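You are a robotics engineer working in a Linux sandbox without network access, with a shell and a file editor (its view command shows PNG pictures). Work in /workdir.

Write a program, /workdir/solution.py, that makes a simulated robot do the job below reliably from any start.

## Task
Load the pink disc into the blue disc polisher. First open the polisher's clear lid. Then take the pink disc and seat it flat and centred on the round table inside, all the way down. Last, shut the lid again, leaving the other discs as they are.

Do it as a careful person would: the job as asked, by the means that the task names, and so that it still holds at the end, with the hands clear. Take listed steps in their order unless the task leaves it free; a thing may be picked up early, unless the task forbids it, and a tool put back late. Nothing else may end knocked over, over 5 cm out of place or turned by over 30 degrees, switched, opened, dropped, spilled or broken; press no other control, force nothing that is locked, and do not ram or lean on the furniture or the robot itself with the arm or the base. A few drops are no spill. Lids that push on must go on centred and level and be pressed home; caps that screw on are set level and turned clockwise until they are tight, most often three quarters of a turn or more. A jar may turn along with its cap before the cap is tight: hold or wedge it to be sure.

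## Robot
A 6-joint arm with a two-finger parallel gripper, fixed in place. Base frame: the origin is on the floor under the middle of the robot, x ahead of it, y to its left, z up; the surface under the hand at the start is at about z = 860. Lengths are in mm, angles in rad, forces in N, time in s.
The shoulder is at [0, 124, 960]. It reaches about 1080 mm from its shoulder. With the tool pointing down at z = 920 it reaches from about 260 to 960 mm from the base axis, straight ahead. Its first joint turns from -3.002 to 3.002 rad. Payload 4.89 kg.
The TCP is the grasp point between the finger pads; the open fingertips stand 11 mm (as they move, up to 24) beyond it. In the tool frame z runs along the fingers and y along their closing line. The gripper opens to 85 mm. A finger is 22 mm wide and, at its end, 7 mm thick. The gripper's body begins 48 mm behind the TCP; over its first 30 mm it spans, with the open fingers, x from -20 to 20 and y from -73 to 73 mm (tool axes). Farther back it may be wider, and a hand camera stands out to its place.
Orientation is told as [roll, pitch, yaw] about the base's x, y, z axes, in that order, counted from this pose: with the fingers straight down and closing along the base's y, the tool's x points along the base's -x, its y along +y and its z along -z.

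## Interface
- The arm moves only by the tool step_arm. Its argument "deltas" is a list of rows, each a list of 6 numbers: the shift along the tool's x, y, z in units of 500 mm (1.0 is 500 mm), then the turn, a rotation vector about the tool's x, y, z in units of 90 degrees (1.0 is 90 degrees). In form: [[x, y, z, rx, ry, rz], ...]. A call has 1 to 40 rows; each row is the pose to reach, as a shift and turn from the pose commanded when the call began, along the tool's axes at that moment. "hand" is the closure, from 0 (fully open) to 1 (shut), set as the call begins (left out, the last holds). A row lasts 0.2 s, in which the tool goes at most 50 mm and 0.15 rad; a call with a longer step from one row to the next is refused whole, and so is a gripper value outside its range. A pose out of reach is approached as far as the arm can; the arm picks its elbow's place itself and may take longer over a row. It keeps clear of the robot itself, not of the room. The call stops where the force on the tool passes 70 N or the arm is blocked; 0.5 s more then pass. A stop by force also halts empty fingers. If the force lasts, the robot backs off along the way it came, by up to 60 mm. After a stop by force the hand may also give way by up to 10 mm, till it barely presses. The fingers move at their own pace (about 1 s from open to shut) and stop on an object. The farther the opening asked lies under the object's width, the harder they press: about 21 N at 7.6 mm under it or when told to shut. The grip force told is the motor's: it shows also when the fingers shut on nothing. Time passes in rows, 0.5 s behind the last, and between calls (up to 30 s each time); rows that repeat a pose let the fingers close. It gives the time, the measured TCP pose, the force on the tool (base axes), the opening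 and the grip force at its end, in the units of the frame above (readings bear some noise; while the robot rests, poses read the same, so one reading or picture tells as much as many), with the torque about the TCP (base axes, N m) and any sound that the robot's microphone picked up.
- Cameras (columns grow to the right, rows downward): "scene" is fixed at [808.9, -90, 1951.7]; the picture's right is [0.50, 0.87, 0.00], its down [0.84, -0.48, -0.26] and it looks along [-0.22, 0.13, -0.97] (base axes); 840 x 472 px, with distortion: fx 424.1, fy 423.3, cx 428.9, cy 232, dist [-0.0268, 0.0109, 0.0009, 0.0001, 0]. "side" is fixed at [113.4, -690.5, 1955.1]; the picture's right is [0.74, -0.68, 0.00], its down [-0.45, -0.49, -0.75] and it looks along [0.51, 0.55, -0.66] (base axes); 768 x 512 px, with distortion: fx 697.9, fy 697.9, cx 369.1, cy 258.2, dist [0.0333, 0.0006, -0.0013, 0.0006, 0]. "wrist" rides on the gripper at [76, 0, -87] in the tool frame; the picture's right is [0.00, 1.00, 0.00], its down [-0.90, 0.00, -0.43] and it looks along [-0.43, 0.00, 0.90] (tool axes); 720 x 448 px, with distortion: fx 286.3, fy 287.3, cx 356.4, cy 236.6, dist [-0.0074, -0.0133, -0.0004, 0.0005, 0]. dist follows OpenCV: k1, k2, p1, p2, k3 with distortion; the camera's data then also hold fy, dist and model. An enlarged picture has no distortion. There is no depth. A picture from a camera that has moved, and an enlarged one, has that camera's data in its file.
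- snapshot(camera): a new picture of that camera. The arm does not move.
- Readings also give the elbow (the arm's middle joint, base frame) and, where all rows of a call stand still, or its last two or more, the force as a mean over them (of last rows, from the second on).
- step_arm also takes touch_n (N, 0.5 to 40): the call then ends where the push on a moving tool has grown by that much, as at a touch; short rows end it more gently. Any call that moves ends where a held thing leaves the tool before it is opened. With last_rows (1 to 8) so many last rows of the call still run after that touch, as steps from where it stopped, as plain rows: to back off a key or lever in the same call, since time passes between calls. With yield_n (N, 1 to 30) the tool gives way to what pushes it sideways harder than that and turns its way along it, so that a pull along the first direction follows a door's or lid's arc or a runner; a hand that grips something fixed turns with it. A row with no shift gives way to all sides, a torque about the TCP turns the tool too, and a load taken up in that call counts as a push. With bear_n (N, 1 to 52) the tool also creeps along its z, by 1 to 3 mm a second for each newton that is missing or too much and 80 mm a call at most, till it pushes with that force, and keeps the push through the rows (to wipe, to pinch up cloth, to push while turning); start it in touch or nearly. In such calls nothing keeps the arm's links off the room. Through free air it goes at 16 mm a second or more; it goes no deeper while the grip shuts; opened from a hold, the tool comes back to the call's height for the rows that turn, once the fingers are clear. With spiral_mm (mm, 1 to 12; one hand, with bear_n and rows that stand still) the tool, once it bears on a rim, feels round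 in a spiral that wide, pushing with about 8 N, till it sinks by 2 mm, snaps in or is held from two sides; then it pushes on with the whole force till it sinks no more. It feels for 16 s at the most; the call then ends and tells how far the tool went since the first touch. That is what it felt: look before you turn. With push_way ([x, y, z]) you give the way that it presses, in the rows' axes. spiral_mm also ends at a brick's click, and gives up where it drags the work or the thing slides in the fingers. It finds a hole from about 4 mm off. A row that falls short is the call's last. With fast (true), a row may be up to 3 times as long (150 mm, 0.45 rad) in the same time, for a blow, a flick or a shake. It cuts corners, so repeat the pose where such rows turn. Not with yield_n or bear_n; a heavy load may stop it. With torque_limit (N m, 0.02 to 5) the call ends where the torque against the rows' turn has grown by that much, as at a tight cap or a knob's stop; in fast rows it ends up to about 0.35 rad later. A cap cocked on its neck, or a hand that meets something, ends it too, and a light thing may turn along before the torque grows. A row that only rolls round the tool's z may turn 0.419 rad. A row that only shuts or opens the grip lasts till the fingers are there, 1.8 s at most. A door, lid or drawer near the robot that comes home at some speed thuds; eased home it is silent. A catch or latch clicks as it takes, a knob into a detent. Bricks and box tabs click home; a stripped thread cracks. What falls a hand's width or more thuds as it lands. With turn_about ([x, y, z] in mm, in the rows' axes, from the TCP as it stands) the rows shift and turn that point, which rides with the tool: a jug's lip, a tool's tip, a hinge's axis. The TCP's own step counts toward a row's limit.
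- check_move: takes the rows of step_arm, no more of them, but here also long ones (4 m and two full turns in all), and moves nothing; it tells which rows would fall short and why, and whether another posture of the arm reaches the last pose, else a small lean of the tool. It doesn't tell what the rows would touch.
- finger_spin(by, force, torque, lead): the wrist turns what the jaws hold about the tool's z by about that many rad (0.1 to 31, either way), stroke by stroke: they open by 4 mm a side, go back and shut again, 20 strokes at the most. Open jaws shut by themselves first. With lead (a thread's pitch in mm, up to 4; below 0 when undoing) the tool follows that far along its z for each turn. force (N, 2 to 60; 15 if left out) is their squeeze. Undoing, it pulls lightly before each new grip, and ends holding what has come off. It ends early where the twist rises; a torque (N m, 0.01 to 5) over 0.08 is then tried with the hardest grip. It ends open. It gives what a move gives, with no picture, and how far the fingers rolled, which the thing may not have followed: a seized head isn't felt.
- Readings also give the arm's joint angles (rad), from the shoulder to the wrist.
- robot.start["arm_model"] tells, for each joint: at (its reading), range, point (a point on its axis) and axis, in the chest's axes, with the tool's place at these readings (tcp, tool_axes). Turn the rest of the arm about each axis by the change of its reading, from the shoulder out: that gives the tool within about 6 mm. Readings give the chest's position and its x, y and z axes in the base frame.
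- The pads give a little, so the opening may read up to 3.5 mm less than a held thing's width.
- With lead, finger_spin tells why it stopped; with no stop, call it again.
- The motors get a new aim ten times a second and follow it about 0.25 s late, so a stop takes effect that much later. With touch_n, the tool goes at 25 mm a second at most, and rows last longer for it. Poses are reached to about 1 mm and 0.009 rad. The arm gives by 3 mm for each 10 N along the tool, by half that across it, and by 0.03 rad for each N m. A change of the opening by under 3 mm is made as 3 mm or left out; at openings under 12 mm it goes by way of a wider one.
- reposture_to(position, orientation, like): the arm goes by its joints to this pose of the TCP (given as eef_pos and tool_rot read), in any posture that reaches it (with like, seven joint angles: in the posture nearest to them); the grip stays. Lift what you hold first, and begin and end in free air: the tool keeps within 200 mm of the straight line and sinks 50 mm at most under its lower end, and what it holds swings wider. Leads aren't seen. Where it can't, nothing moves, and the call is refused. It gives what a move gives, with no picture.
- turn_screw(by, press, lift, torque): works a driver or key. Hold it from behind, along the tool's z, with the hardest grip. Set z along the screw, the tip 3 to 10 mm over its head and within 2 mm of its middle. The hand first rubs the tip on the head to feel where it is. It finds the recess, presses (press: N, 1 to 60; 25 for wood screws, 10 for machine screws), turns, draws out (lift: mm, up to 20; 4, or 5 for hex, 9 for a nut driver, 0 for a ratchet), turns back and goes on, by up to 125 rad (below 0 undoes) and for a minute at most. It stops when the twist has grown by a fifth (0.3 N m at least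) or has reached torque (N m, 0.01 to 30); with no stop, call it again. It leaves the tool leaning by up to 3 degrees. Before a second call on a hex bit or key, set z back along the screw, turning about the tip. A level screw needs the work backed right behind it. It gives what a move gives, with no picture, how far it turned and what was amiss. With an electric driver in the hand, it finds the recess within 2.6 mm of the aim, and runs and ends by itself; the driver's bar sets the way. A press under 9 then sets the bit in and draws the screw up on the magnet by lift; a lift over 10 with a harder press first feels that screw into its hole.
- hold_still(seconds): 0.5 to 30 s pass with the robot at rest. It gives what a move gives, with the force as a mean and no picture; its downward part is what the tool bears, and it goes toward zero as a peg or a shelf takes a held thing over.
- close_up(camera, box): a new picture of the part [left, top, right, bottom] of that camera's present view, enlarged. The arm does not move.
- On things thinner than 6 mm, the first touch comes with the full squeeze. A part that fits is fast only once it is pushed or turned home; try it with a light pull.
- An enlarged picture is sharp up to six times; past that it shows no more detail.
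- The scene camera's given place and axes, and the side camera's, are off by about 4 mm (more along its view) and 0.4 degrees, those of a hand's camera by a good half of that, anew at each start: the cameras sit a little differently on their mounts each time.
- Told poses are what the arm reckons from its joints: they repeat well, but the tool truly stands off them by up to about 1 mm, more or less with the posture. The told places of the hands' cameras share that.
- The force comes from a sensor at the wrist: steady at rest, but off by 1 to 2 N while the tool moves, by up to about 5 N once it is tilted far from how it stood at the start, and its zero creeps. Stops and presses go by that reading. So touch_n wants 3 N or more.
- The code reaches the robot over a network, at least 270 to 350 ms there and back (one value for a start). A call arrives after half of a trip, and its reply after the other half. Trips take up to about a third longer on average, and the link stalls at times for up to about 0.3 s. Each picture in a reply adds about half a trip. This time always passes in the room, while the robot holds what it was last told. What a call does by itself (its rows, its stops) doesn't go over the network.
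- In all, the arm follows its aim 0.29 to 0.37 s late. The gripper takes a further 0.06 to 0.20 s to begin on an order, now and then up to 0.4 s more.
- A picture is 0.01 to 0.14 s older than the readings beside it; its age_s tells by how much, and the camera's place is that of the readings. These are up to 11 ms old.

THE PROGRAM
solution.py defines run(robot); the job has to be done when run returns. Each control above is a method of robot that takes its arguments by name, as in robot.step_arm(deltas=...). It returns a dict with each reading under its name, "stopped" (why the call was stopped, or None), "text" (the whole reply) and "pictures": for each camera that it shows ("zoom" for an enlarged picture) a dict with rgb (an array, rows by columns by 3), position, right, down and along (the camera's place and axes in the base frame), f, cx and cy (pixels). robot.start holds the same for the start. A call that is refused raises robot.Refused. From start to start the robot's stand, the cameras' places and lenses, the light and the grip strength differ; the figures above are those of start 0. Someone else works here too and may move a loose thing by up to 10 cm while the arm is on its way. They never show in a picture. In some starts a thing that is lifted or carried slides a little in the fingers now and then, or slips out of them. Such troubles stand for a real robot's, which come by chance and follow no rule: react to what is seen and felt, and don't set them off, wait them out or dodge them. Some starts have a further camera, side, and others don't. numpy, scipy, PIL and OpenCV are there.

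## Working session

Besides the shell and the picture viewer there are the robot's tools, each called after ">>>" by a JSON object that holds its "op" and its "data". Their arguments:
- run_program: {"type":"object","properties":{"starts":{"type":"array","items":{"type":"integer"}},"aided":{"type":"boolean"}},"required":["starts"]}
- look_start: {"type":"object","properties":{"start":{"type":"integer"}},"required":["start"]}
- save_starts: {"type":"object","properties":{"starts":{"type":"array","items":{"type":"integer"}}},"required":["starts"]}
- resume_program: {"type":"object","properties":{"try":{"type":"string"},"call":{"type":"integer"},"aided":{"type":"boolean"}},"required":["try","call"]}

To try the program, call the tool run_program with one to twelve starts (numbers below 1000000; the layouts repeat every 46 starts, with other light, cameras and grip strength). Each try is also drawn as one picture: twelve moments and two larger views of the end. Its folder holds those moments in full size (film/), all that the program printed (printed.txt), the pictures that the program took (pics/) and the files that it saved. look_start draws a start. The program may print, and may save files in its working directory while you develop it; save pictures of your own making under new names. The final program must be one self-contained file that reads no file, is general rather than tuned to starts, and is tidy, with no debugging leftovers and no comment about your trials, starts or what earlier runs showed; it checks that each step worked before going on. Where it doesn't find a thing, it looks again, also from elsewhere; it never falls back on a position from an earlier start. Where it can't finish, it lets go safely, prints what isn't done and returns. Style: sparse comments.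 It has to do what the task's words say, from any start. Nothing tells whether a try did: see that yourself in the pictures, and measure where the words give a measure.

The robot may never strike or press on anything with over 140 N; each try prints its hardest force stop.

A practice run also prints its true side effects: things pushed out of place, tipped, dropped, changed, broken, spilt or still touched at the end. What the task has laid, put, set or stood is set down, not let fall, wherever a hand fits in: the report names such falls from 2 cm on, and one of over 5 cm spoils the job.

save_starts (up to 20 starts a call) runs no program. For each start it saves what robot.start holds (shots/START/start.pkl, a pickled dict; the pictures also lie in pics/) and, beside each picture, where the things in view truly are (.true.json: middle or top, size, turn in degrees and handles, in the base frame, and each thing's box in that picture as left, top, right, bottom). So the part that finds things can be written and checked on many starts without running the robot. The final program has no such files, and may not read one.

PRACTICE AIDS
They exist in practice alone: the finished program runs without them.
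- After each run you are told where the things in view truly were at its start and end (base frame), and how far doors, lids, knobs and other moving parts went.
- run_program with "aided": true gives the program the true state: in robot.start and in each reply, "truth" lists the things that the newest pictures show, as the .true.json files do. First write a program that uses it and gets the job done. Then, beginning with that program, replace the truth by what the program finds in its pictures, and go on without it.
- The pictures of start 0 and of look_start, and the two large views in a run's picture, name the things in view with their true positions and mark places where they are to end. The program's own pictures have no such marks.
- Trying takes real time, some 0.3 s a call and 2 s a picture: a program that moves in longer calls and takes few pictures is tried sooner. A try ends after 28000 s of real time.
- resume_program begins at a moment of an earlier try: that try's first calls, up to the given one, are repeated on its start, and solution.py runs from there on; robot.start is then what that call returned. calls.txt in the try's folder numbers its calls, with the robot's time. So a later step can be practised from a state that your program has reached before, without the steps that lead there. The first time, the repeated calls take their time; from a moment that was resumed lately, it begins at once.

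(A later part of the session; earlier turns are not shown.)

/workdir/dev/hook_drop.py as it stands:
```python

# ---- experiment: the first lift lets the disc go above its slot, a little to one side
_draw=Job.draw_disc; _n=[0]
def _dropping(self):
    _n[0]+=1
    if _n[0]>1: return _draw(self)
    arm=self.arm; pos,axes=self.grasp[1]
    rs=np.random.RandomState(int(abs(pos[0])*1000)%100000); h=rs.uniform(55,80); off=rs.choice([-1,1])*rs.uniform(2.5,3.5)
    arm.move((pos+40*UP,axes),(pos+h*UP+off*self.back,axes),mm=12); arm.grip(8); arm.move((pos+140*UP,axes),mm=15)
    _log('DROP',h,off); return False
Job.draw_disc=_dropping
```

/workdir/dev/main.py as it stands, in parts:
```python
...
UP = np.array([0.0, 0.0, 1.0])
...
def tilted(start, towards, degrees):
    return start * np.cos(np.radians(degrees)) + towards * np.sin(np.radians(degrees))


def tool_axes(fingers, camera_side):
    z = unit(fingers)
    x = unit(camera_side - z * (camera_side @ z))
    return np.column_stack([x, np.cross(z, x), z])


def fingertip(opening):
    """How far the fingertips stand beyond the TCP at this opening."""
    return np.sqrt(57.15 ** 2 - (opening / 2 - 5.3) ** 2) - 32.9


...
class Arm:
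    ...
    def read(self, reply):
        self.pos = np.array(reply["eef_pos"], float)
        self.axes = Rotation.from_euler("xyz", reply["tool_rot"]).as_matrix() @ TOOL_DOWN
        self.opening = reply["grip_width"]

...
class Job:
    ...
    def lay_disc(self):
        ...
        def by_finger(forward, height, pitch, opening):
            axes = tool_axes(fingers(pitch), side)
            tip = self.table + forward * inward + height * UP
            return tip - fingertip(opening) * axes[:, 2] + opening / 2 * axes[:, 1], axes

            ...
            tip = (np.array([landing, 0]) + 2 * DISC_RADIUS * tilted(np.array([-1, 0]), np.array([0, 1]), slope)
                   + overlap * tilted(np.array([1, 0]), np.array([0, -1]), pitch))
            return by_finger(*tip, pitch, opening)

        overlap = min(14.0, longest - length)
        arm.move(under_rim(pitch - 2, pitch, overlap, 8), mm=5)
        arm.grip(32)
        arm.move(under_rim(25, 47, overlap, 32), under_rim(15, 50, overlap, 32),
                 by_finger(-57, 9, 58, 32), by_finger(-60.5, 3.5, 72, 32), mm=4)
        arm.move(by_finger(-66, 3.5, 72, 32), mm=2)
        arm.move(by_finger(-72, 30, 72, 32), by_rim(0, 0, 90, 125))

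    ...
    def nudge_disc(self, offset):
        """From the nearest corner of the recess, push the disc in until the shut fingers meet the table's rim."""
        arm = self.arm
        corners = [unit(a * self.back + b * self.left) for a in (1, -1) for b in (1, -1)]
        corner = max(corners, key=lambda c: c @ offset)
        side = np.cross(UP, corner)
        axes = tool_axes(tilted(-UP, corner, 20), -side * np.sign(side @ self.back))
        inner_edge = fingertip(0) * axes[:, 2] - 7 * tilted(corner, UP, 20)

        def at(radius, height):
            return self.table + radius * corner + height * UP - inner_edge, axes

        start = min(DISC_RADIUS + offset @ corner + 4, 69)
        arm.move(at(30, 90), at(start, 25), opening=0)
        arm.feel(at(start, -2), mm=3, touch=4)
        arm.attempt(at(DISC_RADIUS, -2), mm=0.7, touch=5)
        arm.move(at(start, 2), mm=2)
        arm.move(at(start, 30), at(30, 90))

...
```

```bash
cd /workdir/dev; cp main.py main_v3.py; cat hook_bias.py
python3 - <<'E'
s=open('main.py').read()
s=s.replace("by_finger(-60.5, 3.5, 72, 32)","by_finger(-59.7, 3.5, 72, 32)")
s=s.replace("""        axes = tool_axes(tilted(-UP, corner, 20), -side * np.sign(side @ self.back))
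        inner_edge = fingertip(0) * axes[:, 2] - 7 * tilted(corner, UP, 20)
""","""        axes = tool_axes(tilted(-UP, corner, 33), -side * np.sign(side @ self.back))
        inner_edge = fingertip(0) * axes[:, 2] - 7 * tilted(corner, UP, 33)
""")
open('main.py','w').write(s)
E
diff main.py main_v3.py; cat main.py hook.py hook_bias.py > ../solution.py
```

```text
# ---- experiment: the disc is laid off the middle
_lay=Job.lay_disc
def _biased(self):
    true=self.table.copy(); rs=np.random.RandomState(int(abs(true[0])*1000)%100000); a=rs.uniform(0,6.28); b=3.2*np.array([np.cos(a),np.sin(a),0])
    look=self.look_inside
    def shifted(*x,**k):
        r=look(*x,**k); self.table=self.table+b; return r
    self.look_inside=shifted
    try: _lay(self)
    finally: del self.look_inside; self.table=self.table-b; _log('BIAS',b)
Job.lay_disc=_biased
704c704
<                  by_finger(-57, 9, 58, 32), by_finger(-59.7, 3.5, 72, 32), mm=4)
---
>                  by_finger(-57, 9, 58, 32), by_finger(-60.5, 3.5, 72, 32), mm=4)
722,723c722,723
<         axes = tool_axes(tilted(-UP, corner, 33), -side * np.sign(side @ self.back))
<         inner_edge = fingertip(0) * axes[:, 2] - 7 * tilted(corner, UP, 33)
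---
>         axes = tool_axes(tilted(-UP, corner, 20), -side * np.sign(side @ self.back))
>         inner_edge = fingertip(0) * axes[:, 2] - 7 * tilted(corner, UP, 20)
```

>>> {"op": "run_program", "data": {"starts": [33,39,40,11], "aided": true}}

```text
start 33: the program ran to its end; ended at 271 s after 136 calls; force stops 0; side effects: none; picture: runs/028_start33/film.png
truly, at the start (base frame, mm): disc polisher lid middle [782.0, 118.0, 940.0], turned to -0.0 degrees (shut 0.0, open 100.0); disc middle [868.0, -193.0, 926.0], turned -45.0 degrees; disc polisher well top [785.0, 120.0, 917.0], turned -45.0 degrees; disc middle [804.0, -256.0, 926.0], turned -45.0 degrees
truly, at the end (base frame, mm): disc polisher lid middle [782.0, 118.0, 940.0], turned to -0.0 degrees (shut 0.0, open 100.0); disc middle [783.0, 122.0, 918.0], turned -178.0 degrees; disc polisher well top [785.0, 120.0, 917.0], turned -45.0 degrees; disc polisher repair key middle [673.0, 79.0, 939.0], slid to -0.0 (shut 0.0, open 3.0); disc polisher clean key middle [744.0, 9.0, 939.0], slid to -0.0 (shut 0.0, open 3.0); disc copier verify key middle [542.0, 216.0, 1037.0], slid to -0.0 (shut 0.0, open 3.0); disc polisher middle [771.0, 106.0, 897.0], turned -45.0 degrees; disc polisher table middle [785.0, 120.0, 914.0], turned to 2.4 degrees (shut 0.0, open 360.0); disc copier copy key middle [485.0, 273.0, 1037.0], slid to -0.0 (shut 0.0, open 3.0); disc copier upper tray middle [552.0, 283.0, 968.0], slid to 0.0 (shut 0.0, open 150.0); disc middle [836.0, -225.0, 926.0], turned -45.0 degrees; disc middle [804.0, -256.0, 926.0], turned -45.0 degrees; disc copier middle [601.0, 332.0, 980.0], turned -45.0 degrees; disc middle [900.0, -161.0, 926.0], turned -45.0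 degrees; disc copier lower tray middle [552.0, 283.0, 898.0], slid to 0.0 (shut 0.0, open 150.0); disc middle [931.0, -129.0, 926.0], turned -45.0 degrees
truly, parts that move: disc polisher lid turns from 0 (shut) to 100 (open) degrees: -0 at the start, -0 to 97.1 on the way, -0 at the end; disc polisher repair key slides from 0 (shut) to 3 (open) mm: -0 at the start, -0 to -0 on the way, -0 at the end; disc copier verify key slides from 0 (shut) to 3 (open) mm: -0 at the start, -0 to -0 on the way, -0 at the end; disc polisher clean key slides from 0 (shut) to 3 (open) mm: -0 at the start, -0 to -0 on the way, -0 at the end; disc copier upper tray slides from 0 (shut) to 150 (open) mm: 0 at the start, 0 to 0 on the way, 0 at the end; disc copier copy key slides from 0 (shut) to 3 (open) mm: -0 at the start, -0 to -0 on the way, -0 at the end; disc copier lower tray slides from 0 (shut) to 150 (open) mm: 0 at the start, 0 to 0 on the way, 0 at the end; disc polisher table turns from 0 (shut) to 360 (open) degrees: -0 at the start, -0.3 to 2.4 on the way, 2.4 at the end

start 39: the program ran to its end; ended at 182 s after 81 calls; force stops 0; side effects: none; picture: runs/028_start39/film.png
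truly, at the start (base frame, mm): disc polisher lid middle [712.0, 118.0, 940.0], turned to -0.0 degrees (shut 0.0, open 100.0); disc middle [797.0, -193.0, 926.0], turned -45.0 degrees; disc polisher well top [714.0, 120.0, 917.0], turned -45.0 degrees; disc copier copy key middle [414.0, 273.0, 1037.0], slid to -0.0 (shut 0.0, open 3.0); slide scanner scan key middle [235.0, 450.0, 974.0], slid to -0.0 (shut 0.0, open 3.0); disc copier verify key middle [471.0, 216.0, 1037.0], slid to -0.0 (shut 0.0, open 3.0); disc copier upper tray middle [481.0, 283.0, 968.0], slid to 0.0 (shut 0.0, open 150.0); disc copier middle [530.0, 332.0, 980.0], turned -45.0 degrees; slide scanner middle [276.0, 460.0, 915.0], turned -45.0 degrees; slide scanner film switch middle [239.0, 383.0, 894.0], turned to -0.0 degrees (shut 0.0, open 40.0); reel recorder take-up reel middle [115.0, 643.0, 1130.0], turned to 0.0 degrees (shut 0.0, open 360.0); disc copier lower tray middle [481.0, 283.0, 898.0], slid to 0.0 (shut 0.0, open 150.0); photo slide middle [140.0, 395.0, 891.0], turned -45.0 degrees; photo slide middle [117.0, 372.0, 891.0], turned -45.0 degrees; photo slide middle [95.0, 349.0, 891.0], turned -45.0 degrees; slide holder middle [106.0, 361.0, 870.0], turned -45.0 degrees
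truly, at the end (base frame, mm): disc polisher lid middle [712.0, 118.0, 940.0], turned to -0.0 degrees (shut 0.0, open 100.0); disc middle [715.0, 119.0, 918.0], turned -180.0 degrees; disc polisher well top [714.0, 120.0, 917.0], turned -45.0 degrees; disc polisher repair key middle [603.0, 79.0, 939.0], slid to -0.0 (shut 0.0, open 3.0); disc polisher clean key middle [673.0, 9.0, 939.0], slid to -0.0 (shut 0.0, open 3.0); disc copier verify key middle [471.0, 216.0, 1037.0], slid to -0.0 (shut 0.0, open 3.0); disc polisher middle [700.0, 106.0, 897.0], turned -45.0 degrees; disc polisher table middle [714.0, 120.0, 914.0], turned to -0.0 degrees (shut 0.0, open 360.0); disc copier copy key middle [414.0, 273.0, 1037.0], slid to -0.0 (shut 0.0, open 3.0); disc copier upper tray middle [481.0, 283.0, 968.0], slid to 0.0 (shut 0.0, open 150.0); disc middle [765.0, -225.0, 926.0], turned -45.0 degrees; disc middle [733.0, -257.0, 926.0], turned -45.0 degrees; disc copier middle [530.0, 332.0, 980.0], turned -45.0 degrees; disc copier lower tray middle [481.0, 283.0, 898.0], slid to 0.0 (shut 0.0, open 150.0); disc middle [829.0, -161.0, 926.0], turned -45.0 degrees; disc middle [860.0, -130.0, 926.0], turned -45.0 degrees
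truly, parts that move: disc polisher lid turns from 0 (shut) to 100 (open) degrees: -0 at the start, -0 to 97 on the way, -0 at the end; disc copier copy key slides from 0 (shut) to 3 (open) mm: -0 at the start, -0 to -0 on the way, -0 at the end; slide scanner scan key slides from 0 (shut) to 3 (open) mm: -0 at the start, -0 to -0 on the way, -0 at the end; disc copier verify key slides from 0 (shut) to 3 (open) mm: -0 at the start, -0 to -0 on the way, -0 at the end; disc copier upper tray slides from 0 (shut) to 150 (open) mm: 0 at the start, 0 to 0 on the way, 0 at the end; slide scanner film switch turns from 0 (shut) to 40 (open) degrees: -0 at the start, -0 to -0 on the way, -0 at the end; reel recorder take-up reel turns from 0 (shut) to 360 (open) degrees: 0 at the start, 0 to 0 on the way, 0 at the end; disc copier lower tray slides from 0 (shut) to 150 (open) mm: 0 at the start, 0 to 0 on the way, 0 at the end

start 40: the program ran to its end; ended at 200 s after 93 calls; force stops 0; side effects: none; picture: runs/028_start40/film.png
truly, at the start (base frame, mm): disc polisher lid middle [747.0, 153.0, 940.0], turned to -0.0 degrees (shut 0.0, open 100.0); disc middle [832.0, -157.0, 926.0], turned -45.0 degrees; disc polisher well top [750.0, 156.0, 917.0], turned -45.0 degrees; disc copier verify key middle [506.0, 252.0, 1037.0], slid to -0.0 (shut 0.0, open 3.0); disc copier copy key middle [450.0, 308.0, 1037.0], slid to -0.0 (shut 0.0, open 3.0); disc copier upper tray middle [516.0, 318.0, 968.0], slid to 0.0 (shut 0.0, open 150.0)
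truly, at the end (base frame, mm): disc polisher lid middle [747.0, 153.0, 940.0], turned to -0.0 degrees (shut 0.0, open 100.0); disc middle [752.0, 156.0, 918.0], turned -179.0 degrees; disc polisher well top [750.0, 156.0, 917.0], turned -45.0 degrees; disc polisher repair key middle [638.0, 115.0, 939.0], slid to -0.0 (shut 0.0, open 3.0); disc polisher clean key middle [709.0, 44.0, 939.0], slid to -0.0 (shut 0.0, open 3.0); disc copier verify key middle [506.0, 252.0, 1037.0], slid to -0.0 (shut 0.0, open 3.0); disc polisher middle [735.0, 142.0, 897.0], turned -45.0 degrees; disc polisher table middle [750.0, 156.0, 914.0], turned to 3.2 degrees (shut 0.0, open 360.0); disc copier copy key middle [450.0, 308.0, 1037.0], slid to -0.0 (shut 0.0, open 3.0); disc copier upper tray middle [516.0, 318.0, 968.0], slid to 0.0 (shut 0.0, open 150.0); disc middle [801.0, -189.0, 926.0], turned -45.0 degrees; disc middle [769.0, -221.0, 926.0], turned -45.0 degrees; disc middle [864.0, -126.0, 926.0], turned -45.0 degrees; disc copier middle [566.0, 368.0, 980.0], turned -45.0 degrees; disc copier lower tray middle [516.0, 318.0, 898.0], slid to 0.0 (shut 0.0, open 150.0); disc middle [896.0, -94.0, 926.0], turned -45.0 degrees
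truly, parts that move: disc polisher lid turns from 0 (shut) to 100 (open) degrees: -0 at the start, -0 to 97.4 on the way, -0 at the end; disc copier verify key slides from 0 (shut) to 3 (open) mm: -0 at the start, -0 to -0 on the way, -0 at the end; disc copier copy key slides from 0 (shut) to 3 (open) mm: -0 at the start, -0 to -0 on the way, -0 at the end; disc copier upper tray slides from 0 (shut) to 150 (open) mm: 0 at the start, 0 to 0 on the way, 0 at the end; disc polisher repair key slides from 0 (shut) to 3 (open) mm: -0 at the start, -0 to -0 on the way, -0 at the end; disc polisher clean key slides from 0 (shut) to 3 (open) mm: -0 at the start, -0 to -0 on the way, -0 at the end; disc copier lower tray slides from 0 (shut) to 150 (open) mm: 0 at the start, 0 to 0 on the way, 0 at the end; disc polisher table turns from 0 (shut) to 360 (open) degrees: 0 at the start, -0.3 to 3.2 on the way, 3.2 at the end

start 11: the program ran to its end; ended at 219 s after 101 calls; force stops 0; side effects: none; picture: runs/028_start11/film.png
truly, at the start (base frame, mm): disc polisher lid middle [782.0, 189.0, 940.0], turned to -0.0 degrees (shut 0.0, open 100.0); disc middle [868.0, -122.0, 926.0], turned -45.0 degrees; disc polisher well top [785.0, 191.0, 917.0], turned -45.0 degrees
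truly, at the end (base frame, mm): disc polisher lid middle [782.0, 189.0, 940.0], turned to -0.0 degrees (shut 0.0, open 100.0); disc middle [786.0, 190.0, 918.0], turned 180.0 degrees; disc polisher well top [785.0, 191.0, 917.0], turned -45.0 degrees; disc polisher repair key middle [673.0, 150.0, 939.0], slid to -0.0 (shut 0.0, open 3.0); disc polisher clean key middle [744.0, 79.0, 939.0], slid to -0.0 (shut 0.0, open 3.0); disc copier verify key middle [542.0, 287.0, 1037.0], slid to -0.0 (shut 0.0, open 3.0); disc polisher middle [771.0, 177.0, 897.0], turned -45.0 degrees; disc polisher table middle [785.0, 191.0, 914.0], turned to -0.4 degrees (shut 0.0, open 360.0); disc copier copy key middle [485.0, 344.0, 1037.0], slid to -0.0 (shut 0.0, open 3.0); disc copier upper tray middle [552.0, 354.0, 968.0], slid to 0.0 (shut 0.0, open 150.0); disc middle [836.0, -154.0, 926.0], turned -45.0 degrees; disc middle [804.0, -186.0, 926.0], turned -45.0 degrees; disc middle [900.0, -90.0, 926.0], turned -45.0 degrees; disc copier middle [601.0, 403.0, 980.0], turned -45.0 degrees; disc copier lower tray middle [552.0, 354.0, 898.0], slid to 0.0 (shut 0.0, open 150.0); disc middle [931.0, -58.0, 926.0], turned -45.0 degrees
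truly, parts that move: disc polisher lid turns from 0 (shut) to 100 (open) degrees: -0 at the start, -0 to 96.8 on the way, -0 at the end; disc polisher repair key slides from 0 (shut) to 3 (open) mm: -0 at the start, -0 to -0 on the way, -0 at the end; disc copier verify key slides from 0 (shut) to 3 (open) mm: -0 at the start, -0 to -0 on the way, -0 at the end; disc polisher clean key slides from 0 (shut) to 3 (open) mm: -0 at the start, -0 to -0 on the way, -0 at the end; disc copier upper tray slides from 0 (shut) to 150 (open) mm: 0 at the start, 0 to 0 on the way, 0 at the end; disc copier copy key slides from 0 (shut) to 3 (open) mm: -0 at the start, -0 to -0 on the way, -0 at the end; disc copier lower tray slides from 0 (shut) to 150 (open) mm: 0 at the start, 0 to 0 on the way, 0 at the end; disc polisher table turns from 0 (shut) to 360 (open) degrees: -0 at the start, -0.9 to -0 on the way, -0.4 at the end
```

```bash
cd /workdir/runs; for s in 33 39 40 11; do echo "== $s"; cat 028_start$s/printed.txt; sed -n '/>> lay_disc/,$p' 028_start$s/log.txt | grep -E "!!|disc_offset|BIAS|nudge_disc.* 9[345][0-9]\.[0-9]?\]" | cut -c1-150; done
```

```text
== 33
BIAS [-1.9 -2.6  0. ]
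53 disc_offset truth [([782.0, 117.0, 918.0], 0, 179.0)] [96.5]
   >> disc_offset [-2.7 -3.9  0. ] 
55 nudge_disc 115.8 [784.4  59.2 939.5] f [ 1.1 -0.9  1.2] w 0.0 q6 0.098 stopped in row 10: the force on the tool changed by as much as was ask 
56 nudge_disc 117.0 [785.1  58.4 939.2] f [ 1.2 -0.9  2.2] w 0.0 q6 0.084  
57 nudge_disc 120.3 [784.9  66.5 939.4] f [ 1.1 -2.7  2.3] w 0.0 q6 0.098  
58 nudge_disc 122.2 [784.8  59.  942.2] f [ 1.1 -0.4 -0.8] w 0.0 q6 0.098  
62 disc_offset truth [([783.0, 126.0, 918.0], 0, 179.0)] [96.6]
   >> disc_offset [-2.4  5.2  0. ] 
64 nudge_disc 132.3 [785.  180.8 939.4] f [-0.5  0.6  2. ] w 0.0 q6 -0.145  
65 nudge_disc 135.4 [785.  176.  940.8] f [-0.5 -1.2  3.4] w 0.0 q6 -0.155 stopped in row 11: the force on the tool changed by as much as was ask 
66 nudge_disc 136.9 [784.2 182.3 941.3] f [-0.7  0.2  0.7] w 0.0 q6 -0.131  
70 disc_offset truth [([783.0, 125.0, 918.0], 0, 180.0)] [96.6]
   >> disc_offset [-2.3  5.1  0. ] 
72 nudge_disc 146.9 [784.7 181.  939.2] f [-0.6  0.4  2.1] w 0.0 q6 -0.138  
73 nudge_disc 150.4 [785.  173.  940.6] f [-0.7  2.5  4.3] w 0.0 q6 -0.15  
74 nudge_disc 152.5 [783.9 180.9 941.9] f [-0.4  0.   0.9] w 0.0 q6 -0.138  
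78 disc_offset truth [([782.0, 124.0, 918.0], 0, -180.0)] [96.6]
   >> disc_offset [-2.7  4.1  0. ] 
80 nudge_disc 162.7 [785.  180.8 939.3] f [-0.4  0.   1.4] w 0.0 q6 -0.134 stopped in row 9: the force on the tool changed by as much as was aske 
81 nudge_disc 163.8 [784.2 180.1 939.4] f [-0.4  0.1  1.2] w 0.0 q6 -0.143  
82 nudge_disc 167.1 [785.  173.1 940.5] f [-1.2  2.1  4.5] w 0.0 q6 -0.161  
87 disc_offset truth [([782.0, 124.0, 918.0], 0, -179.0)] [96.7]
   >> disc_offset [-2.8  3.4  0. ] 
   !! Trouble the pink disc lies off the table's middle
91 disc_offset truth [([782.0, 124.0, 918.0], 0, -179.0)] [96.7]
   >> disc_offset [-2.7  3.4  0. ] 
93 nudge_disc 182.2 [784.4 180.1 939.3] f [-0.3  0.4  1.5] w 0.0 q6 -0.138  
94 nudge_disc 185.3 [784.6 173.7 940.7] f [-0.6 -1.4  3.9] w 0.0 q6 -0.15 stopped in row 11: the force on the tool changed by as much as was ask 
95 nudge_disc 187.1 [784.4 180.6 940.6] f [-0.7 -0.4  0.6] w 0.0 q6 -0.148  
99 disc_offset truth [([782.0, 124.0, 918.0], 0, -179.0)] [96.7]
   >> disc_offset [-2.8  3.2  0. ] 
101 nudge_disc 197.1 [784.8 179.8 939.4] f [-0.4  0.5  3. ] w 0.0 q6 -0.143  
102 nudge_disc 200.3 [784.9 173.2 940.5] f [-0.5  3.3  5.5] w 0.0 q6 -0.157  
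103 nudge_disc 202.0 [784.9 179.1 941.8] f [-0.6 -0.3  0.9] w 0.0 q6 -0.145  
107 disc_offset truth [([782.0, 123.0, 918.0], 0, -179.0)] [96.8]
   >> disc_offset [-2.7  2.4  0. ] 
109 nudge_disc 213.8 [724.8 119.7 939.4] f [0.1 1.3 1.5] w 0.0 q6 -1.588  
110 nudge_disc 216.6 [730.5 119.2 940.4] f [-1.5  1.   4.2] w 0.0 q6 -1.59 stopped in row 10: the force on the tool changed by as much as was ask 
111 nudge_disc 218.1 [725.4 119.7 941.3] f [0.5 1.2 0.6] w 0.0 q6 -1.58  
115 disc_offset truth [([783.0, 123.0, 918.0], 0, -179.0)] [96.8]
   >> disc_offset [-2.4  2.4  0. ] 
117 nudge_disc 232.0 [725.  119.7 939.3] f [0.  1.4 1.1] w 0.0 q6 -1.588 stopped in row 9: the force on the tool changed by as much as was aske 
118 nudge_disc 233.2 [725.  119.6 939.4] f [0.  1.4 1. ] w 0.0 q6 -1.583  
120 nudge_disc 237.8 [725.5 120.  941.7] f [0.5 1.3 0.3] w 0.0 q6 -1.588  
124 disc_offset truth [([783.0, 122.0, 918.0], 0, -178.0)] [96.8]
   >> disc_offset [-2.1  2.3  0. ] 
== 39
BIAS [ 2.7 -1.7  0. ]
53 disc_offset truth [([715.0, 118.0, 918.0], 0, 180.0)] [96.5]
   >> disc_offset [ 0.7 -2.9  0. ] 
55 nudge_disc 123.5 [713.   60.  939.9] f [0.7 0.4 1.6] w 0.0 q6 0.101  
56 nudge_disc 126.9 [714.   66.8 941.1] f [-0.4 -0.6  2.4] w 0.0 q6 0.112 stopped in row 11: the force on the tool changed by as much as was ask 
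57 nudge_disc 128.7 [712.5  60.1 940.4] f [-0.5 -0.1 -0.7] w 0.0 q6 0.106  
61 disc_offset truth [([715.0, 118.0, 918.0], 0, 180.0)] [96.5]
   >> disc_offset [ 0.8 -2.3  0. ] 
64 nudge_disc 142.2 [714.   66.3 940.1] f [-0.4 -2.8  4.7] w 0.0 q6 0.119  
65 nudge_disc 144.0 [713.4  61.5 941.2] f [0.5 0.  0.1] w 0.0 q6 0.108  
69 disc_offset truth [([715.0, 119.0, 918.0], 0, -180.0)] [96.5]
   >> disc_offset [ 0.7 -1.6  0. ] 
== 40
BIAS [ 3.1 -0.8  0. ]
57 disc_offset truth [([753.0, 156.0, 918.0], 0, -180.0)] [96.8]
   >> disc_offset [ 3.3 -0.4  0. ] 
60 nudge_disc 126.8 [803.9 155.5 940.5] f [0.3 0.1 3.1] w 0.0 q6 -1.536  
65 disc_offset truth [([752.0, 156.0, 918.0], 0, -179.0)] [96.9]
   >> disc_offset [ 3.1 -0.4  0. ] 
68 nudge_disc 145.6 [802.8 155.4 940.5] f [ 0.4 -0.5  3.3] w 0.0 q6 -1.536  
73 disc_offset truth [([752.0, 155.0, 918.0], 0, -179.0)] [96.9]
   >> disc_offset [ 2.6 -0.5  0. ] 
75 nudge_disc 161.1 [808.8 155.  939.1] f [-0.5 -0.5  2.1] w 0.0 q6 -1.545  
76 nudge_disc 164.1 [803.1 155.8 940.4] f [ 0.8 -0.5  3.7] w 0.0 q6 -1.534  
81 disc_offset truth [([752.0, 156.0, 918.0], 0, -179.0)] [96.9]
   >> disc_offset [ 2.2 -0.5  0. ] 
== 11
BIAS [3.2 0.2 0. ]
62 disc_offset truth [([787.0, 190.0, 918.0], 0, -180.0)] [96.2]
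   >> disc_offset [ 2.3 -1.7  0. ] 
64 nudge_disc 138.9 [844.6 189.8 940.3] f [ 2.  -0.9  3.1] w 0.0 q6 -1.503 stopped in row 10: the force on the tool changed by as much as was ask 
65 nudge_disc 140.0 [844.6 189.8 940.2] f [ 3.1 -1.7  4.7] w 0.0 q6 -1.494  
66 nudge_disc 143.1 [838.7 189.8 941.4] f [ 0.6 -2.   6.6] w 0.0 q6 -1.494 stopped in row 10: the force on the tool changed by as much as was ask 
67 nudge_disc 144.8 [845.2 189.  940.2] f [ 2.2 -1.1  2.3] w 0.0 q6 -1.503  
71 disc_offset truth [([787.0, 190.0, 918.0], 0, 180.0)] [96.3]
   >> disc_offset [ 2.  -1.5  0. ] 
73 nudge_disc 159.1 [843.7 188.9 940.1] f [ 2.5 -0.7  2.7] w 0.0 q6 -1.504 stopped in row 10: the force on the tool changed by as much as was ask 
74 nudge_disc 160.3 [844.4 189.2 940.3] f [ 2.1 -1.3  4.5] w 0.0 q6 -1.504  
76 nudge_disc 164.4 [844.6 188.6 940.8] f [ 2.2 -1.6  2. ] w 0.0 q6 -1.504  
80 disc_offset truth [([787.0, 190.0, 918.0], 0, 180.0)] [96.3]
   >> disc_offset [ 1.9 -1.6  0. ] 
82 nudge_disc 178.3 [844.3 189.5 940.2] f [ 2.3 -1.7  2.6] w 0.0 q6 -1.503 stopped in row 9: the force on the tool changed by as much as was aske 
83 nudge_disc 179.5 [843.5 188.9 940.2] f [ 3.6 -1.3  5. ] w 0.0 q6 -1.503  
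84 nudge_disc 182.3 [838.3 189.7 940.8] f [ 5.8 -1.6  8.1] w 0.0 q6 -1.501  
85 nudge_disc 184.2 [843.1 188.7 940.9] f [ 1.9 -1.8  1.9] w 0.0 q6 -1.492  
89 disc_offset truth [([786.0, 190.0, 918.0], 0, 180.0)] [96.4]
   >> disc_offset [ 0.7 -1.4  0. ] 
```

```bash
cd /workdir/dev; sed -i 's/tilted(-UP, corner, 33)/tilted(-UP, corner, 20)/; s/tilted(corner, UP, 33)/tilted(corner, UP, 20)/' main.py; diff main.py main_v3.py; cat main.py hook.py hook_drop.py > ../solution.py
```

```text
704c704
<                  by_finger(-57, 9, 58, 32), by_finger(-59.7, 3.5, 72, 32), mm=4)
---
>                  by_finger(-57, 9, 58, 32), by_finger(-60.5, 3.5, 72, 32), mm=4)
```

>>> {"op": "run_program", "data": {"starts": [31,32,34,35], "aided": true}}

```text
start 31: the program ran to its end; ended at 209 s after 106 calls; force stops 0; side effects: none; picture: runs/029_start31/film.png
truly, at the start (base frame, mm): disc polisher lid middle [712.0, 118.0, 940.0], turned to -0.0 degrees (shut 0.0, open 100.0); disc middle [797.0, -193.0, 926.0], turned -45.0 degrees; disc polisher well top [714.0, 120.0, 917.0], turned -45.0 degrees; disc copier verify key middle [471.0, 216.0, 1037.0], slid to -0.0 (shut 0.0, open 3.0); disc polisher repair key middle [603.0, 79.0, 939.0], slid to -0.0 (shut 0.0, open 3.0); disc copier copy key middle [414.0, 273.0, 1037.0], slid to -0.0 (shut 0.0, open 3.0); disc polisher clean key middle [673.0, 9.0, 939.0], slid to -0.0 (shut 0.0, open 3.0); disc copier upper tray middle [481.0, 283.0, 968.0], slid to 0.0 (shut 0.0, open 150.0); disc polisher middle [700.0, 106.0, 897.0], turned -45.0 degrees
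truly, at the end (base frame, mm): disc polisher lid middle [712.0, 118.0, 940.0], turned to -0.0 degrees (shut 0.0, open 100.0); disc middle [713.0, 122.0, 918.0], turned 154.0 degrees; disc polisher well top [714.0, 120.0, 917.0], turned -45.0 degrees; disc polisher repair key middle [603.0, 79.0, 939.0], slid to -0.0 (shut 0.0, open 3.0); disc polisher clean key middle [673.0, 9.0, 939.0], slid to -0.0 (shut 0.0, open 3.0); disc polisher middle [700.0, 106.0, 897.0], turned -45.0 degrees; disc polisher table middle [714.0, 120.0, 914.0], turned to -0.1 degrees (shut 0.0, open 360.0); disc copier upper tray middle [481.0, 283.0, 968.0], slid to 0.0 (shut 0.0, open 150.0); disc middle [765.0, -225.0, 926.0], turned -45.0 degrees; disc middle [733.0, -256.0, 926.0], turned -45.0 degrees; disc copier middle [530.0, 332.0, 980.0], turned -45.0 degrees; disc copier lower tray middle [481.0, 283.0, 898.0], slid to 0.0 (shut 0.0, open 150.0); disc middle [829.0, -161.0, 926.0], turned -45.0 degrees; disc middle [861.0, -129.0, 926.0], turned -45.0 degrees; disc stand middle [799.0, -191.0, 880.0], turned -45.0 degrees
truly, parts that move: disc polisher lid turns from 0 (shut) to 100 (open) degrees: -0 at the start, -0 to 97.4 on the way, -0 at the end; disc copier verify key slides from 0 (shut) to 3 (open) mm: -0 at the start, -0 to -0 on the way, -0 at the end; disc polisher repair key slides from 0 (shut) to 3 (open) mm: -0 at the start, -0 to -0 on the way, -0 at the end; disc copier copy key slides from 0 (shut) to 3 (open) mm: -0 at the start, -0 to -0 on the way, -0 at the end; disc polisher clean key slides from 0 (shut) to 3 (open) mm: -0 at the start, -0 to -0 on the way, -0 at the end; disc copier upper tray slides from 0 (shut) to 150 (open) mm: 0 at the start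, 0 to 0 on the way, 0 at the end; disc copier lower tray slides from 0 (shut) to 150 (open) mm: 0 at the start, 0 to 0 on the way, 0 at the end; disc polisher table turns from 0 (shut) to 360 (open) degrees: -0 at the start, -0.9 to -0 on the way, -0.1 at the end

start 32: the program ran to its end; ended at 173 s after 80 calls; force stops 0; side effects: none; picture: runs/029_start32/film.png
truly, at the start (base frame, mm): disc polisher lid middle [747.0, 153.0, 940.0], turned to -0.0 degrees (shut 0.0, open 100.0); disc middle [832.0, -157.0, 926.0], turned -45.0 degrees; disc polisher well top [750.0, 156.0, 917.0], turned -45.0 degrees; disc copier verify key middle [506.0, 252.0, 1037.0], slid to -0.0 (shut 0.0, open 3.0); disc copier copy key middle [450.0, 308.0, 1037.0], slid to -0.0 (shut 0.0, open 3.0); disc copier upper tray middle [516.0, 318.0, 968.0], slid to 0.0 (shut 0.0, open 150.0); disc polisher repair key middle [638.0, 115.0, 939.0], slid to -0.0 (shut 0.0, open 3.0); disc copier middle [566.0, 368.0, 980.0], turned -45.0 degrees; disc polisher clean key middle [709.0, 44.0, 939.0], slid to -0.0 (shut 0.0, open 3.0); disc copier lower tray middle [516.0, 318.0, 898.0], slid to 0.0 (shut 0.0, open 150.0)
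truly, at the end (base frame, mm): disc polisher lid middle [747.0, 153.0, 940.0], turned to -0.0 degrees (shut 0.0, open 100.0); disc middle [751.0, 156.0, 918.0], turned -180.0 degrees; disc polisher well top [749.0, 156.0, 917.0], turned -45.0 degrees; disc polisher repair key middle [638.0, 115.0, 939.0], slid to -0.0 (shut 0.0, open 3.0); disc polisher clean key middle [709.0, 44.0, 939.0], slid to -0.0 (shut 0.0, open 3.0); disc polisher middle [735.0, 142.0, 897.0], turned -45.0 degrees; disc polisher table middle [749.0, 156.0, 914.0], turned to -0.4 degrees (shut 0.0, open 360.0); disc copier upper tray middle [516.0, 318.0, 968.0], slid to 0.0 (shut 0.0, open 150.0); disc middle [801.0, -189.0, 926.0], turned -45.0 degrees; disc middle [769.0, -221.0, 926.0], turned -45.0 degrees; disc middle [864.0, -125.0, 926.0], turned -45.0 degrees; disc copier middle [566.0, 368.0, 980.0], turned -45.0 degrees; disc copier lower tray middle [516.0, 318.0, 898.0], slid to 0.0 (shut 0.0, open 150.0); disc middle [896.0, -94.0, 926.0], turned -45.0 degrees; disc stand middle [835.0, -155.0, 880.0], turned -45.0 degrees
truly, parts that move: disc polisher lid turns from 0 (shut) to 100 (open) degrees: -0 at the start, -0 to 97.5 on the way, -0 at the end; disc copier verify key slides from 0 (shut) to 3 (open) mm: -0 at the start, -0 to -0 on the way, -0 at the end; disc copier copy key slides from 0 (shut) to 3 (open) mm: -0 at the start, -0 to -0 on the way, -0 at the end; disc copier upper tray slides from 0 (shut) to 150 (open) mm: 0 at the start, 0 to 0 on the way, 0 at the end; disc polisher repair key slides from 0 (shut) to 3 (open) mm: -0 at the start, -0 to -0 on the way, -0 at the end; disc polisher clean key slides from 0 (shut) to 3 (open) mm: -0 at the start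, -0 to -0 on the way, -0 at the end; disc copier lower tray slides from 0 (shut) to 150 (open) mm: 0 at the start, 0 to 0 on the way, 0 at the end; disc polisher table turns from 0 (shut) to 360 (open) degrees: 0 at the start, -0.5 to 0 on the way, -0.4 at the end

start 34: the program ran to its end; ended at 176 s after 84 calls; force stops 0; side effects: none; picture: runs/029_start34/film.png
truly, at the start (base frame, mm): disc polisher lid middle [712.0, 118.0, 940.0], turned to -0.0 degrees (shut 0.0, open 100.0); disc middle [797.0, -193.0, 926.0], turned -45.0 degrees; disc polisher well top [714.0, 120.0, 917.0], turned -45.0 degrees; disc copier copy key middle [414.0, 273.0, 1037.0], slid to -0.0 (shut 0.0, open 3.0); disc copier verify key middle [471.0, 216.0, 1037.0], slid to -0.0 (shut 0.0, open 3.0); disc copier middle [530.0, 332.0, 980.0], turned -45.0 degrees; disc copier upper tray middle [481.0, 283.0, 968.0], slid to 0.0 (shut 0.0, open 150.0); disc copier lower tray middle [481.0, 283.0, 898.0], slid to 0.0 (shut 0.0, open 150.0); slide scanner scan key middle [235.0, 450.0, 974.0], slid to -0.0 (shut 0.0, open 3.0); slide scanner middle [276.0, 460.0, 915.0], turned -45.0 degrees; disc polisher repair key middle [603.0, 79.0, 939.0], slid to -0.0 (shut 0.0, open 3.0); disc copier plug middle [716.0, 419.0, 955.0], turned -45.0 degrees; slide scanner film switch middle [239.0, 383.0, 894.0], turned to -0.0 degrees (shut 0.0, open 40.0); slide scanner plug middle [525.0, 610.0, 955.0], turned -45.0 degrees; disc copier cord middle [682.0, 410.0, 879.0]; slide scanner cord middle [441.0, 562.0, 872.0]
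truly, at the end (base frame, mm): disc polisher lid middle [712.0, 118.0, 940.0], turned to -0.0 degrees (shut 0.0, open 100.0); disc middle [714.0, 119.0, 918.0], turned 171.0 degrees; disc polisher well top [714.0, 120.0, 917.0], turned -45.0 degrees; disc polisher repair key middle [603.0, 79.0, 939.0], slid to -0.0 (shut 0.0, open 3.0); disc polisher clean key middle [673.0, 9.0, 939.0], slid to -0.0 (shut 0.0, open 3.0); disc copier verify key middle [471.0, 216.0, 1037.0], slid to -0.0 (shut 0.0, open 3.0); disc polisher middle [700.0, 106.0, 897.0], turned -45.0 degrees; disc polisher table middle [714.0, 120.0, 914.0], turned to 0.4 degrees (shut 0.0, open 360.0); disc copier copy key middle [414.0, 273.0, 1037.0], slid to -0.0 (shut 0.0, open 3.0); disc copier upper tray middle [481.0, 283.0, 968.0], slid to 0.0 (shut 0.0, open 150.0); disc middle [765.0, -224.0, 926.0], turned -45.0 degrees; disc middle [733.0, -256.0, 926.0], turned -45.0 degrees; disc copier middle [530.0, 332.0, 980.0], turned -45.0 degrees; disc copier lower tray middle [481.0, 283.0, 898.0], slid to 0.0 (shut 0.0, open 150.0); disc middle [829.0, -161.0, 926.0], turned -45.0 degrees; disc middle [861.0, -129.0, 926.0], turned -45.0 degrees
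truly, parts that move: disc polisher lid turns from 0 (shut) to 100 (open) degrees: -0 at the start, -0 to 97 on the way, -0 at the end; disc copier copy key slides from 0 (shut) to 3 (open) mm: -0 at the start, -0 to -0 on the way, -0 at the end; disc copier verify key slides from 0 (shut) to 3 (open) mm: -0 at the start, -0 to -0 on the way, -0 at the end; disc copier upper tray slides from 0 (shut) to 150 (open) mm: 0 at the start, 0 to 0 on the way, 0 at the end; disc copier lower tray slides from 0 (shut) to 150 (open) mm: 0 at the start, 0 to 0 on the way, 0 at the end; slide scanner scan key slides from 0 (shut) to 3 (open) mm: -0 at the start, -0 to -0 on the way, -0 at the end; disc polisher repair key slides from 0 (shut) to 3 (open) mm: -0 at the start, -0 to -0 on the way, -0 at the end; slide scanner film switch turns from 0 (shut) to 40 (open) degrees: -0 at the start, -0 to -0 on the way, -0 at the end

start 35: the program ran to its end; ended at 247 s after 197 calls; force stops 0; side effects: none; picture: runs/029_start35/film.png
truly, at the start (base frame, mm): disc polisher lid middle [747.0, 153.0, 940.0], turned to -0.0 degrees (shut 0.0, open 100.0); disc middle [832.0, -158.0, 926.0], turned -45.0 degrees; disc polisher well top [750.0, 156.0, 917.0], turned -45.0 degrees; disc copier copy key middle [450.0, 308.0, 1037.0], slid to -0.0 (shut 0.0, open 3.0); slide scanner scan key middle [271.0, 486.0, 974.0], slid to -0.0 (shut 0.0, open 3.0); disc copier verify key middle [506.0, 252.0, 1037.0], slid to -0.0 (shut 0.0, open 3.0); reel recorder take-up reel middle [151.0, 678.0, 1130.0], turned to 0.0 degrees (shut 0.0, open 360.0); slide scanner film switch middle [274.0, 418.0, 894.0], turned to -0.0 degrees (shut 0.0, open 40.0);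 photo slide middle [153.0, 407.0, 891.0], turned -45.0 degrees; photo slide middle [130.0, 385.0, 891.0], turned -45.0 degrees; photo slide middle [175.0, 430.0, 891.0], turned -45.0 degrees; photo slide middle [107.0, 362.0, 891.0], turned -45.0 degrees; slide scanner middle [311.0, 495.0, 915.0], turned -45.0 degrees; disc copier upper tray middle [516.0, 318.0, 968.0], slid to 0.0 (shut 0.0, open 150.0)
truly, at the end (base frame, mm): disc polisher lid middle [813.0, 220.0, 1019.0], turned to 96.2 degrees (shut 0.0, open 100.0); disc middle [935.0, -281.0, 861.0], turned 140.0 degrees; disc polisher well top [750.0, 156.0, 917.0], turned -45.0 degrees; disc copier verify key middle [506.0, 252.0, 1037.0], slid to -0.0 (shut 0.0, open 3.0); disc copier copy key middle [450.0, 308.0, 1037.0], slid to -0.0 (shut 0.0, open 3.0); disc polisher repair key middle [638.0, 115.0, 939.0], slid to -0.0 (shut 0.0, open 3.0); disc copier upper tray middle [516.0, 318.0, 968.0], slid to 0.0 (shut 0.0, open 150.0); disc polisher clean key middle [709.0, 44.0, 939.0], slid to -0.0 (shut 0.0, open 3.0); disc copier lower tray middle [516.0, 318.0, 898.0], slid to 0.0 (shut 0.0, open 150.0); disc copier middle [566.0, 368.0, 980.0], turned -45.0 degrees; disc polisher middle [735.0, 141.0, 897.0], turned -45.0 degrees; disc polisher table middle [750.0, 156.0, 914.0], turned to -0.0 degrees (shut 0.0, open 360.0)
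truly, parts that move: disc polisher lid turns from 0 (shut) to 100 (open) degrees: -0 at the start, -0 to 96.9 on the way, 96.2 at the end; disc copier copy key slides from 0 (shut) to 3 (open) mm: -0 at the start, -0 to -0 on the way, -0 at the end; slide scanner scan key slides from 0 (shut) to 3 (open) mm: -0 at the start, -0 to -0 on the way, -0 at the end; disc copier verify key slides from 0 (shut) to 3 (open) mm: -0 at the start, -0 to -0 on the way, -0 at the end; reel recorder take-up reel turns from 0 (shut) to 360 (open) degrees: 0 at the start, 0 to 0 on the way, 0 at the end; slide scanner film switch turns from 0 (shut) to 40 (open) degrees: -0 at the start, -0 to -0 on the way, -0 at the end; disc copier upper tray slides from 0 (shut) to 150 (open) mm: 0 at the start, 0 to 0 on the way, 0 at the end; disc polisher repair key slides from 0 (shut) to 3 (open) mm: -0 at the start, -0 to -0 on the way, -0 at the end
Not done: seat the pink disc, shut the lid (the pink disc was not found).
```

```bash
cd /workdir/runs; for s in 31 32 34 35; do echo "== $s"; sed -n '/DROP/,$p' 029_start$s/log.txt | grep -E "DROP|!!|disc_offset|grip_disc|draw_disc|truth|fit_standing" | grep -v look_inside | cut -c1-170 | head -34; done
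```

```text
== 31
DROP 75.89861242498978 -2.91361962833065
46 search_disc truth [([786.0, -218.0, 946.0], 121, -40.0)] [96.6]
49 search_disc truth [([786.0, -218.0, 946.0], 121, -40.0)] [96.6]
   >> fit_standing (array([ 792.5, -213.3,  944.9]), array([-0.6, -0.6, -0.5]), np.float64(0.675)) 
53 locate_disc truth [([786.0, -218.0, 946.0], 121, -40.0)] [96.6]
   >> fit_standing (array([ 790.9, -212.6,  944.8]), array([-0.6, -0.6, -0.5]), np.float64(0.705)) 
57 locate_disc truth [([786.0, -218.0, 946.0], 121, -40.0)] [96.6]
   >> fit_standing (array([ 787.8, -214.6,  944.6]), array([-0.6, -0.6, -0.5]), np.float64(0.6900000000000001)) 
58 grip_disc 102.2 [ 731.7 -239.4 1043.9] f [-1.1 -1.5  1.8] w 23.9 q6 -2.88  
59 grip_disc 104.9 [ 745.7 -226.1 1012. ] f [-1.3 -1.7  2.2] w 23.9 q6 -2.845  
60 grip_disc 106.7 [ 745.6 -226.3 1012.2] f [-1.6 -2.4  2.5] w 1.9 q6 -2.84  
   >> grip_disc True 
61 draw_disc 108.6 [ 745.9 -227.1 1061. ] f [-0.8 -1.4  1.7] w 1.9 q6 -2.847  
62 draw_disc 111.2 [ 761.  -142.6 1126.1] f [-0.2  0.2  1.2] w 1.9 q6 -2.7  
   >> draw_disc True 
78 disc_offset truth [([712.0, 122.0, 918.0], 0, 153.0)] [96.7]
   >> disc_offset [-2.3  1.3  0. ] 
86 disc_offset truth [([712.0, 122.0, 918.0], 0, 154.0)] [96.7]
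   >> disc_offset [-2.2  1.3  0. ] 
94 disc_offset truth [([713.0, 122.0, 918.0], 0, 154.0)] [96.7]
   >> disc_offset [-1.7  1.3  0. ] 
== 32
DROP 70.69596340385907 2.7945492721718312
42 search_disc truth [([837.0, -152.0, 926.0], 85, -45.0)] [96.8]
   >> fit_standing (array([ 836.7, -154.3,  927.1]), array([-0.7, -0.7,  0.1]), np.float64(0.8166666666666667)) 
45 locate_disc truth [([837.0, -152.0, 926.0], 85, -45.0)] [96.8]
   >> fit_standing (array([ 836.8, -154.1,  928. ]), array([-0.7, -0.7,  0.1]), np.float64(0.9)) 
48 locate_disc truth [([837.0, -152.0, 926.0], 85, -45.0)] [96.8]
   >> fit_standing (array([ 836.8, -153.8,  927.4]), array([-0.7, -0.7,  0.1]), np.float64(0.9333333333333333)) 
49 grip_disc 96.7 [ 835.3 -154.8 1044. ] f [-1.  -0.3 -0.4] w 24.1 q6 -2.724  
50 grip_disc 100.7 [ 835.5 -155.3  969.5] f [-0.1 -0.1 -0.4] w 24.1 q6 -2.726  
51 grip_disc 102.7 [ 835.5 -155.4  969.5] f [-0.4 -0.6 -0.4] w 1.7 q6 -2.726  
   >> grip_disc True 
52 draw_disc 104.8 [ 835.6 -155.2 1019.5] f [-0.9 -0.4 -1.2] w 1.7 q6 -2.728  
53 draw_disc 107.0 [ 800.  -119.9 1126. ] f [-0.4  0.1 -0.3] w 1.7 q6 -2.698  
   >> draw_disc True 
68 disc_offset truth [([751.0, 156.0, 918.0], 0, -180.0)] [96.9]
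   >> disc_offset [1.9 0.  0. ] 
== 34
DROP 74.49035587656365 2.579327549406834
46 search_disc truth [([807.0, -194.0, 925.0], 86, -46.0)] [96.5]
   >> fit_standing (array([ 807.1, -194.1,  924.7]), array([-0.7, -0.7,  0.1]), np.float64(0.8166666666666667)) 
49 locate_disc truth [([807.0, -194.0, 925.0], 86, -46.0)] [96.5]
   >> fit_standing (array([ 806.8, -194.1,  924.8]), array([-0.7, -0.7,  0.1]), np.float64(0.9)) 
52 locate_disc truth [([807.0, -194.0, 925.0], 86, -46.0)] [96.5]
   >> fit_standing (array([ 806.7, -194.2,  924.7]), array([-0.7, -0.7,  0.1]), np.float64(0.9333333333333333)) 
53 grip_disc 100.7 [ 805.8 -195.3 1041.1] f [-0.1 -0.2  0.1] w 24.1 q6 -2.784  
54 grip_disc 104.8 [ 805.6 -195.2  966.8] f [-0.2  0.3  0.3] w 24.1 q6 -2.786  
55 grip_disc 106.7 [ 805.5 -195.3  966.8] f [-0.4 -0.4  0.3] w 1.7 q6 -2.786  
   >> grip_disc True 
56 draw_disc 108.8 [ 805.7 -195.  1016.7] f [ 0.1  0.3 -0.2] w 1.7 q6 -2.786  
57 draw_disc 111.1 [ 770.4 -159.1 1126.2] f [-0.2  0.  -0.5] w 1.7 q6 -2.761  
   >> draw_disc True 
72 disc_offset truth [([714.0, 119.0, 918.0], 0, 171.0)] [96.6]
   >> disc_offset [-0.7 -1.8  0. ] 
== 35
DROP 58.2561513740628 -2.7634366364700194
42 search_disc truth [([935.0, -281.0, 861.0], 0, 140.0)] [96.2]
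   >> fit_standing (array([ 903.7, -277.8,  904.6]), array([ 0. , -0.1,  1. ]), np.float64(0.54)) 
48 search_disc truth [([935.0, -281.0, 861.0], 0, 140.0)] [96.2]
   >> fit_standing (array([ 780.7, -278.1,  947.3]), array([-0.8, -0.3, -0.5]), np.float64(0.405)) 
51 locate_disc truth [([935.0, -281.0, 861.0], 0, 140.0)] [96.2]
   >> fit_standing (array([ 838.3, -300.6,  918.1]), array([-0.8, -0.2, -0.5]), np.float64(0.48333333333333334)) 
55 locate_disc truth [([935.0, -281.0, 861.0], 0, 140.0)] [96.2]
   >> fit_standing (array([ 891.5, -285. ,  891.7]), array([0., 0., 1.]), np.float64(0.45)) 
61 search_disc truth [([935.0, -281.0, 861.0], 0, 140.0)] [96.2]
   >> fit_standing (array([ 817.1, -256.8,  925.9]), array([-1. , -0.2, -0. ]), np.float64(0.4666666666666667)) 
64 locate_disc truth [([935.0, -281.0, 861.0], 0, 140.0)] [96.2]
   >> fit_standing (array([ 872.3, -283.4,  925.4]), array([-0.9, -0.3,  0.1]), np.float64(0.48333333333333334)) 
68 locate_disc truth [([935.0, -281.0, 861.0], 0, 140.0)] [96.2]
   >> fit_standing (array([ 888. , -278.5,  922.9]), array([-0.9, -0.2,  0.3]), np.float64(0.48333333333333334)) 
74 search_disc truth [([935.0, -281.0, 861.0], 0, 140.0)] [96.2]
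   >> fit_standing (array([ 881.9, -307.7,  925.6]), array([-0.9, -0.5,  0.1]), np.float64(0.5)) 
78 locate_disc truth [([935.0, -281.0, 861.0], 0, 140.0)] [96.2]
   >> fit_standing (array([ 891. , -291. ,  922.6]), array([-0.9, -0.4,  0.3]), np.float64(0.48333333333333334)) 
83 locate_disc truth [([935.0, -281.0, 861.0], 0, 140.0)] [96.2]
   >> fit_standing (array([ 932.7, -282.4,  865.5]), array([-0., -0.,  1.]), np.float64(1.0)) 
89 search_disc truth [([935.0, -281.0, 861.0], 0, 140.0)] [96.2]
   !! Trouble the pink disc was not found
93 search_disc truth [([935.0, -281.0, 861.0], 0, 140.0)] [96.2]
   >> fit_standing (array([ 873.1, -271.2,  925.8]), array([-1. ,  0. ,  0.1]), np.float64(0.5333333333333333)) 
98 locate_disc truth [([935.0, -281.0, 861.0], 0, 140.0)] [96.2]
   >> fit_standing (array([ 881.2, -269.6,  924.3]), array([-0.8,  0.5,  0.2]), np.float64(0.48333333333333334)) 
104 search_disc truth [([935.0, -281.0, 861.0], 0, 140.0)] [96.2]
   >> fit_standing (array([ 783. , -278. ,  946.8]), array([-0.8, -0.3, -0.5]), np.float64(0.405)) 
107 locate_disc truth [([935.0, -281.0, 861.0], 0, 140.0)] [96.2]
   >> fit_standing (array([ 840. , -298.1,  918.4]), array([-0.9, -0.2, -0.5]), np.float64(0.45)) 
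111 locate_disc truth [([935.0, -281.0, 861.0], 0, 140.0)] [96.2]
   >> fit_standing (array([ 892.7, -282. ,  892. ]), array([0., 0., 1.]), np.float64(0.45)) 
117 search_disc truth [([935.0, -281.0, 861.0], 0, 140.0)] [96.2]
```

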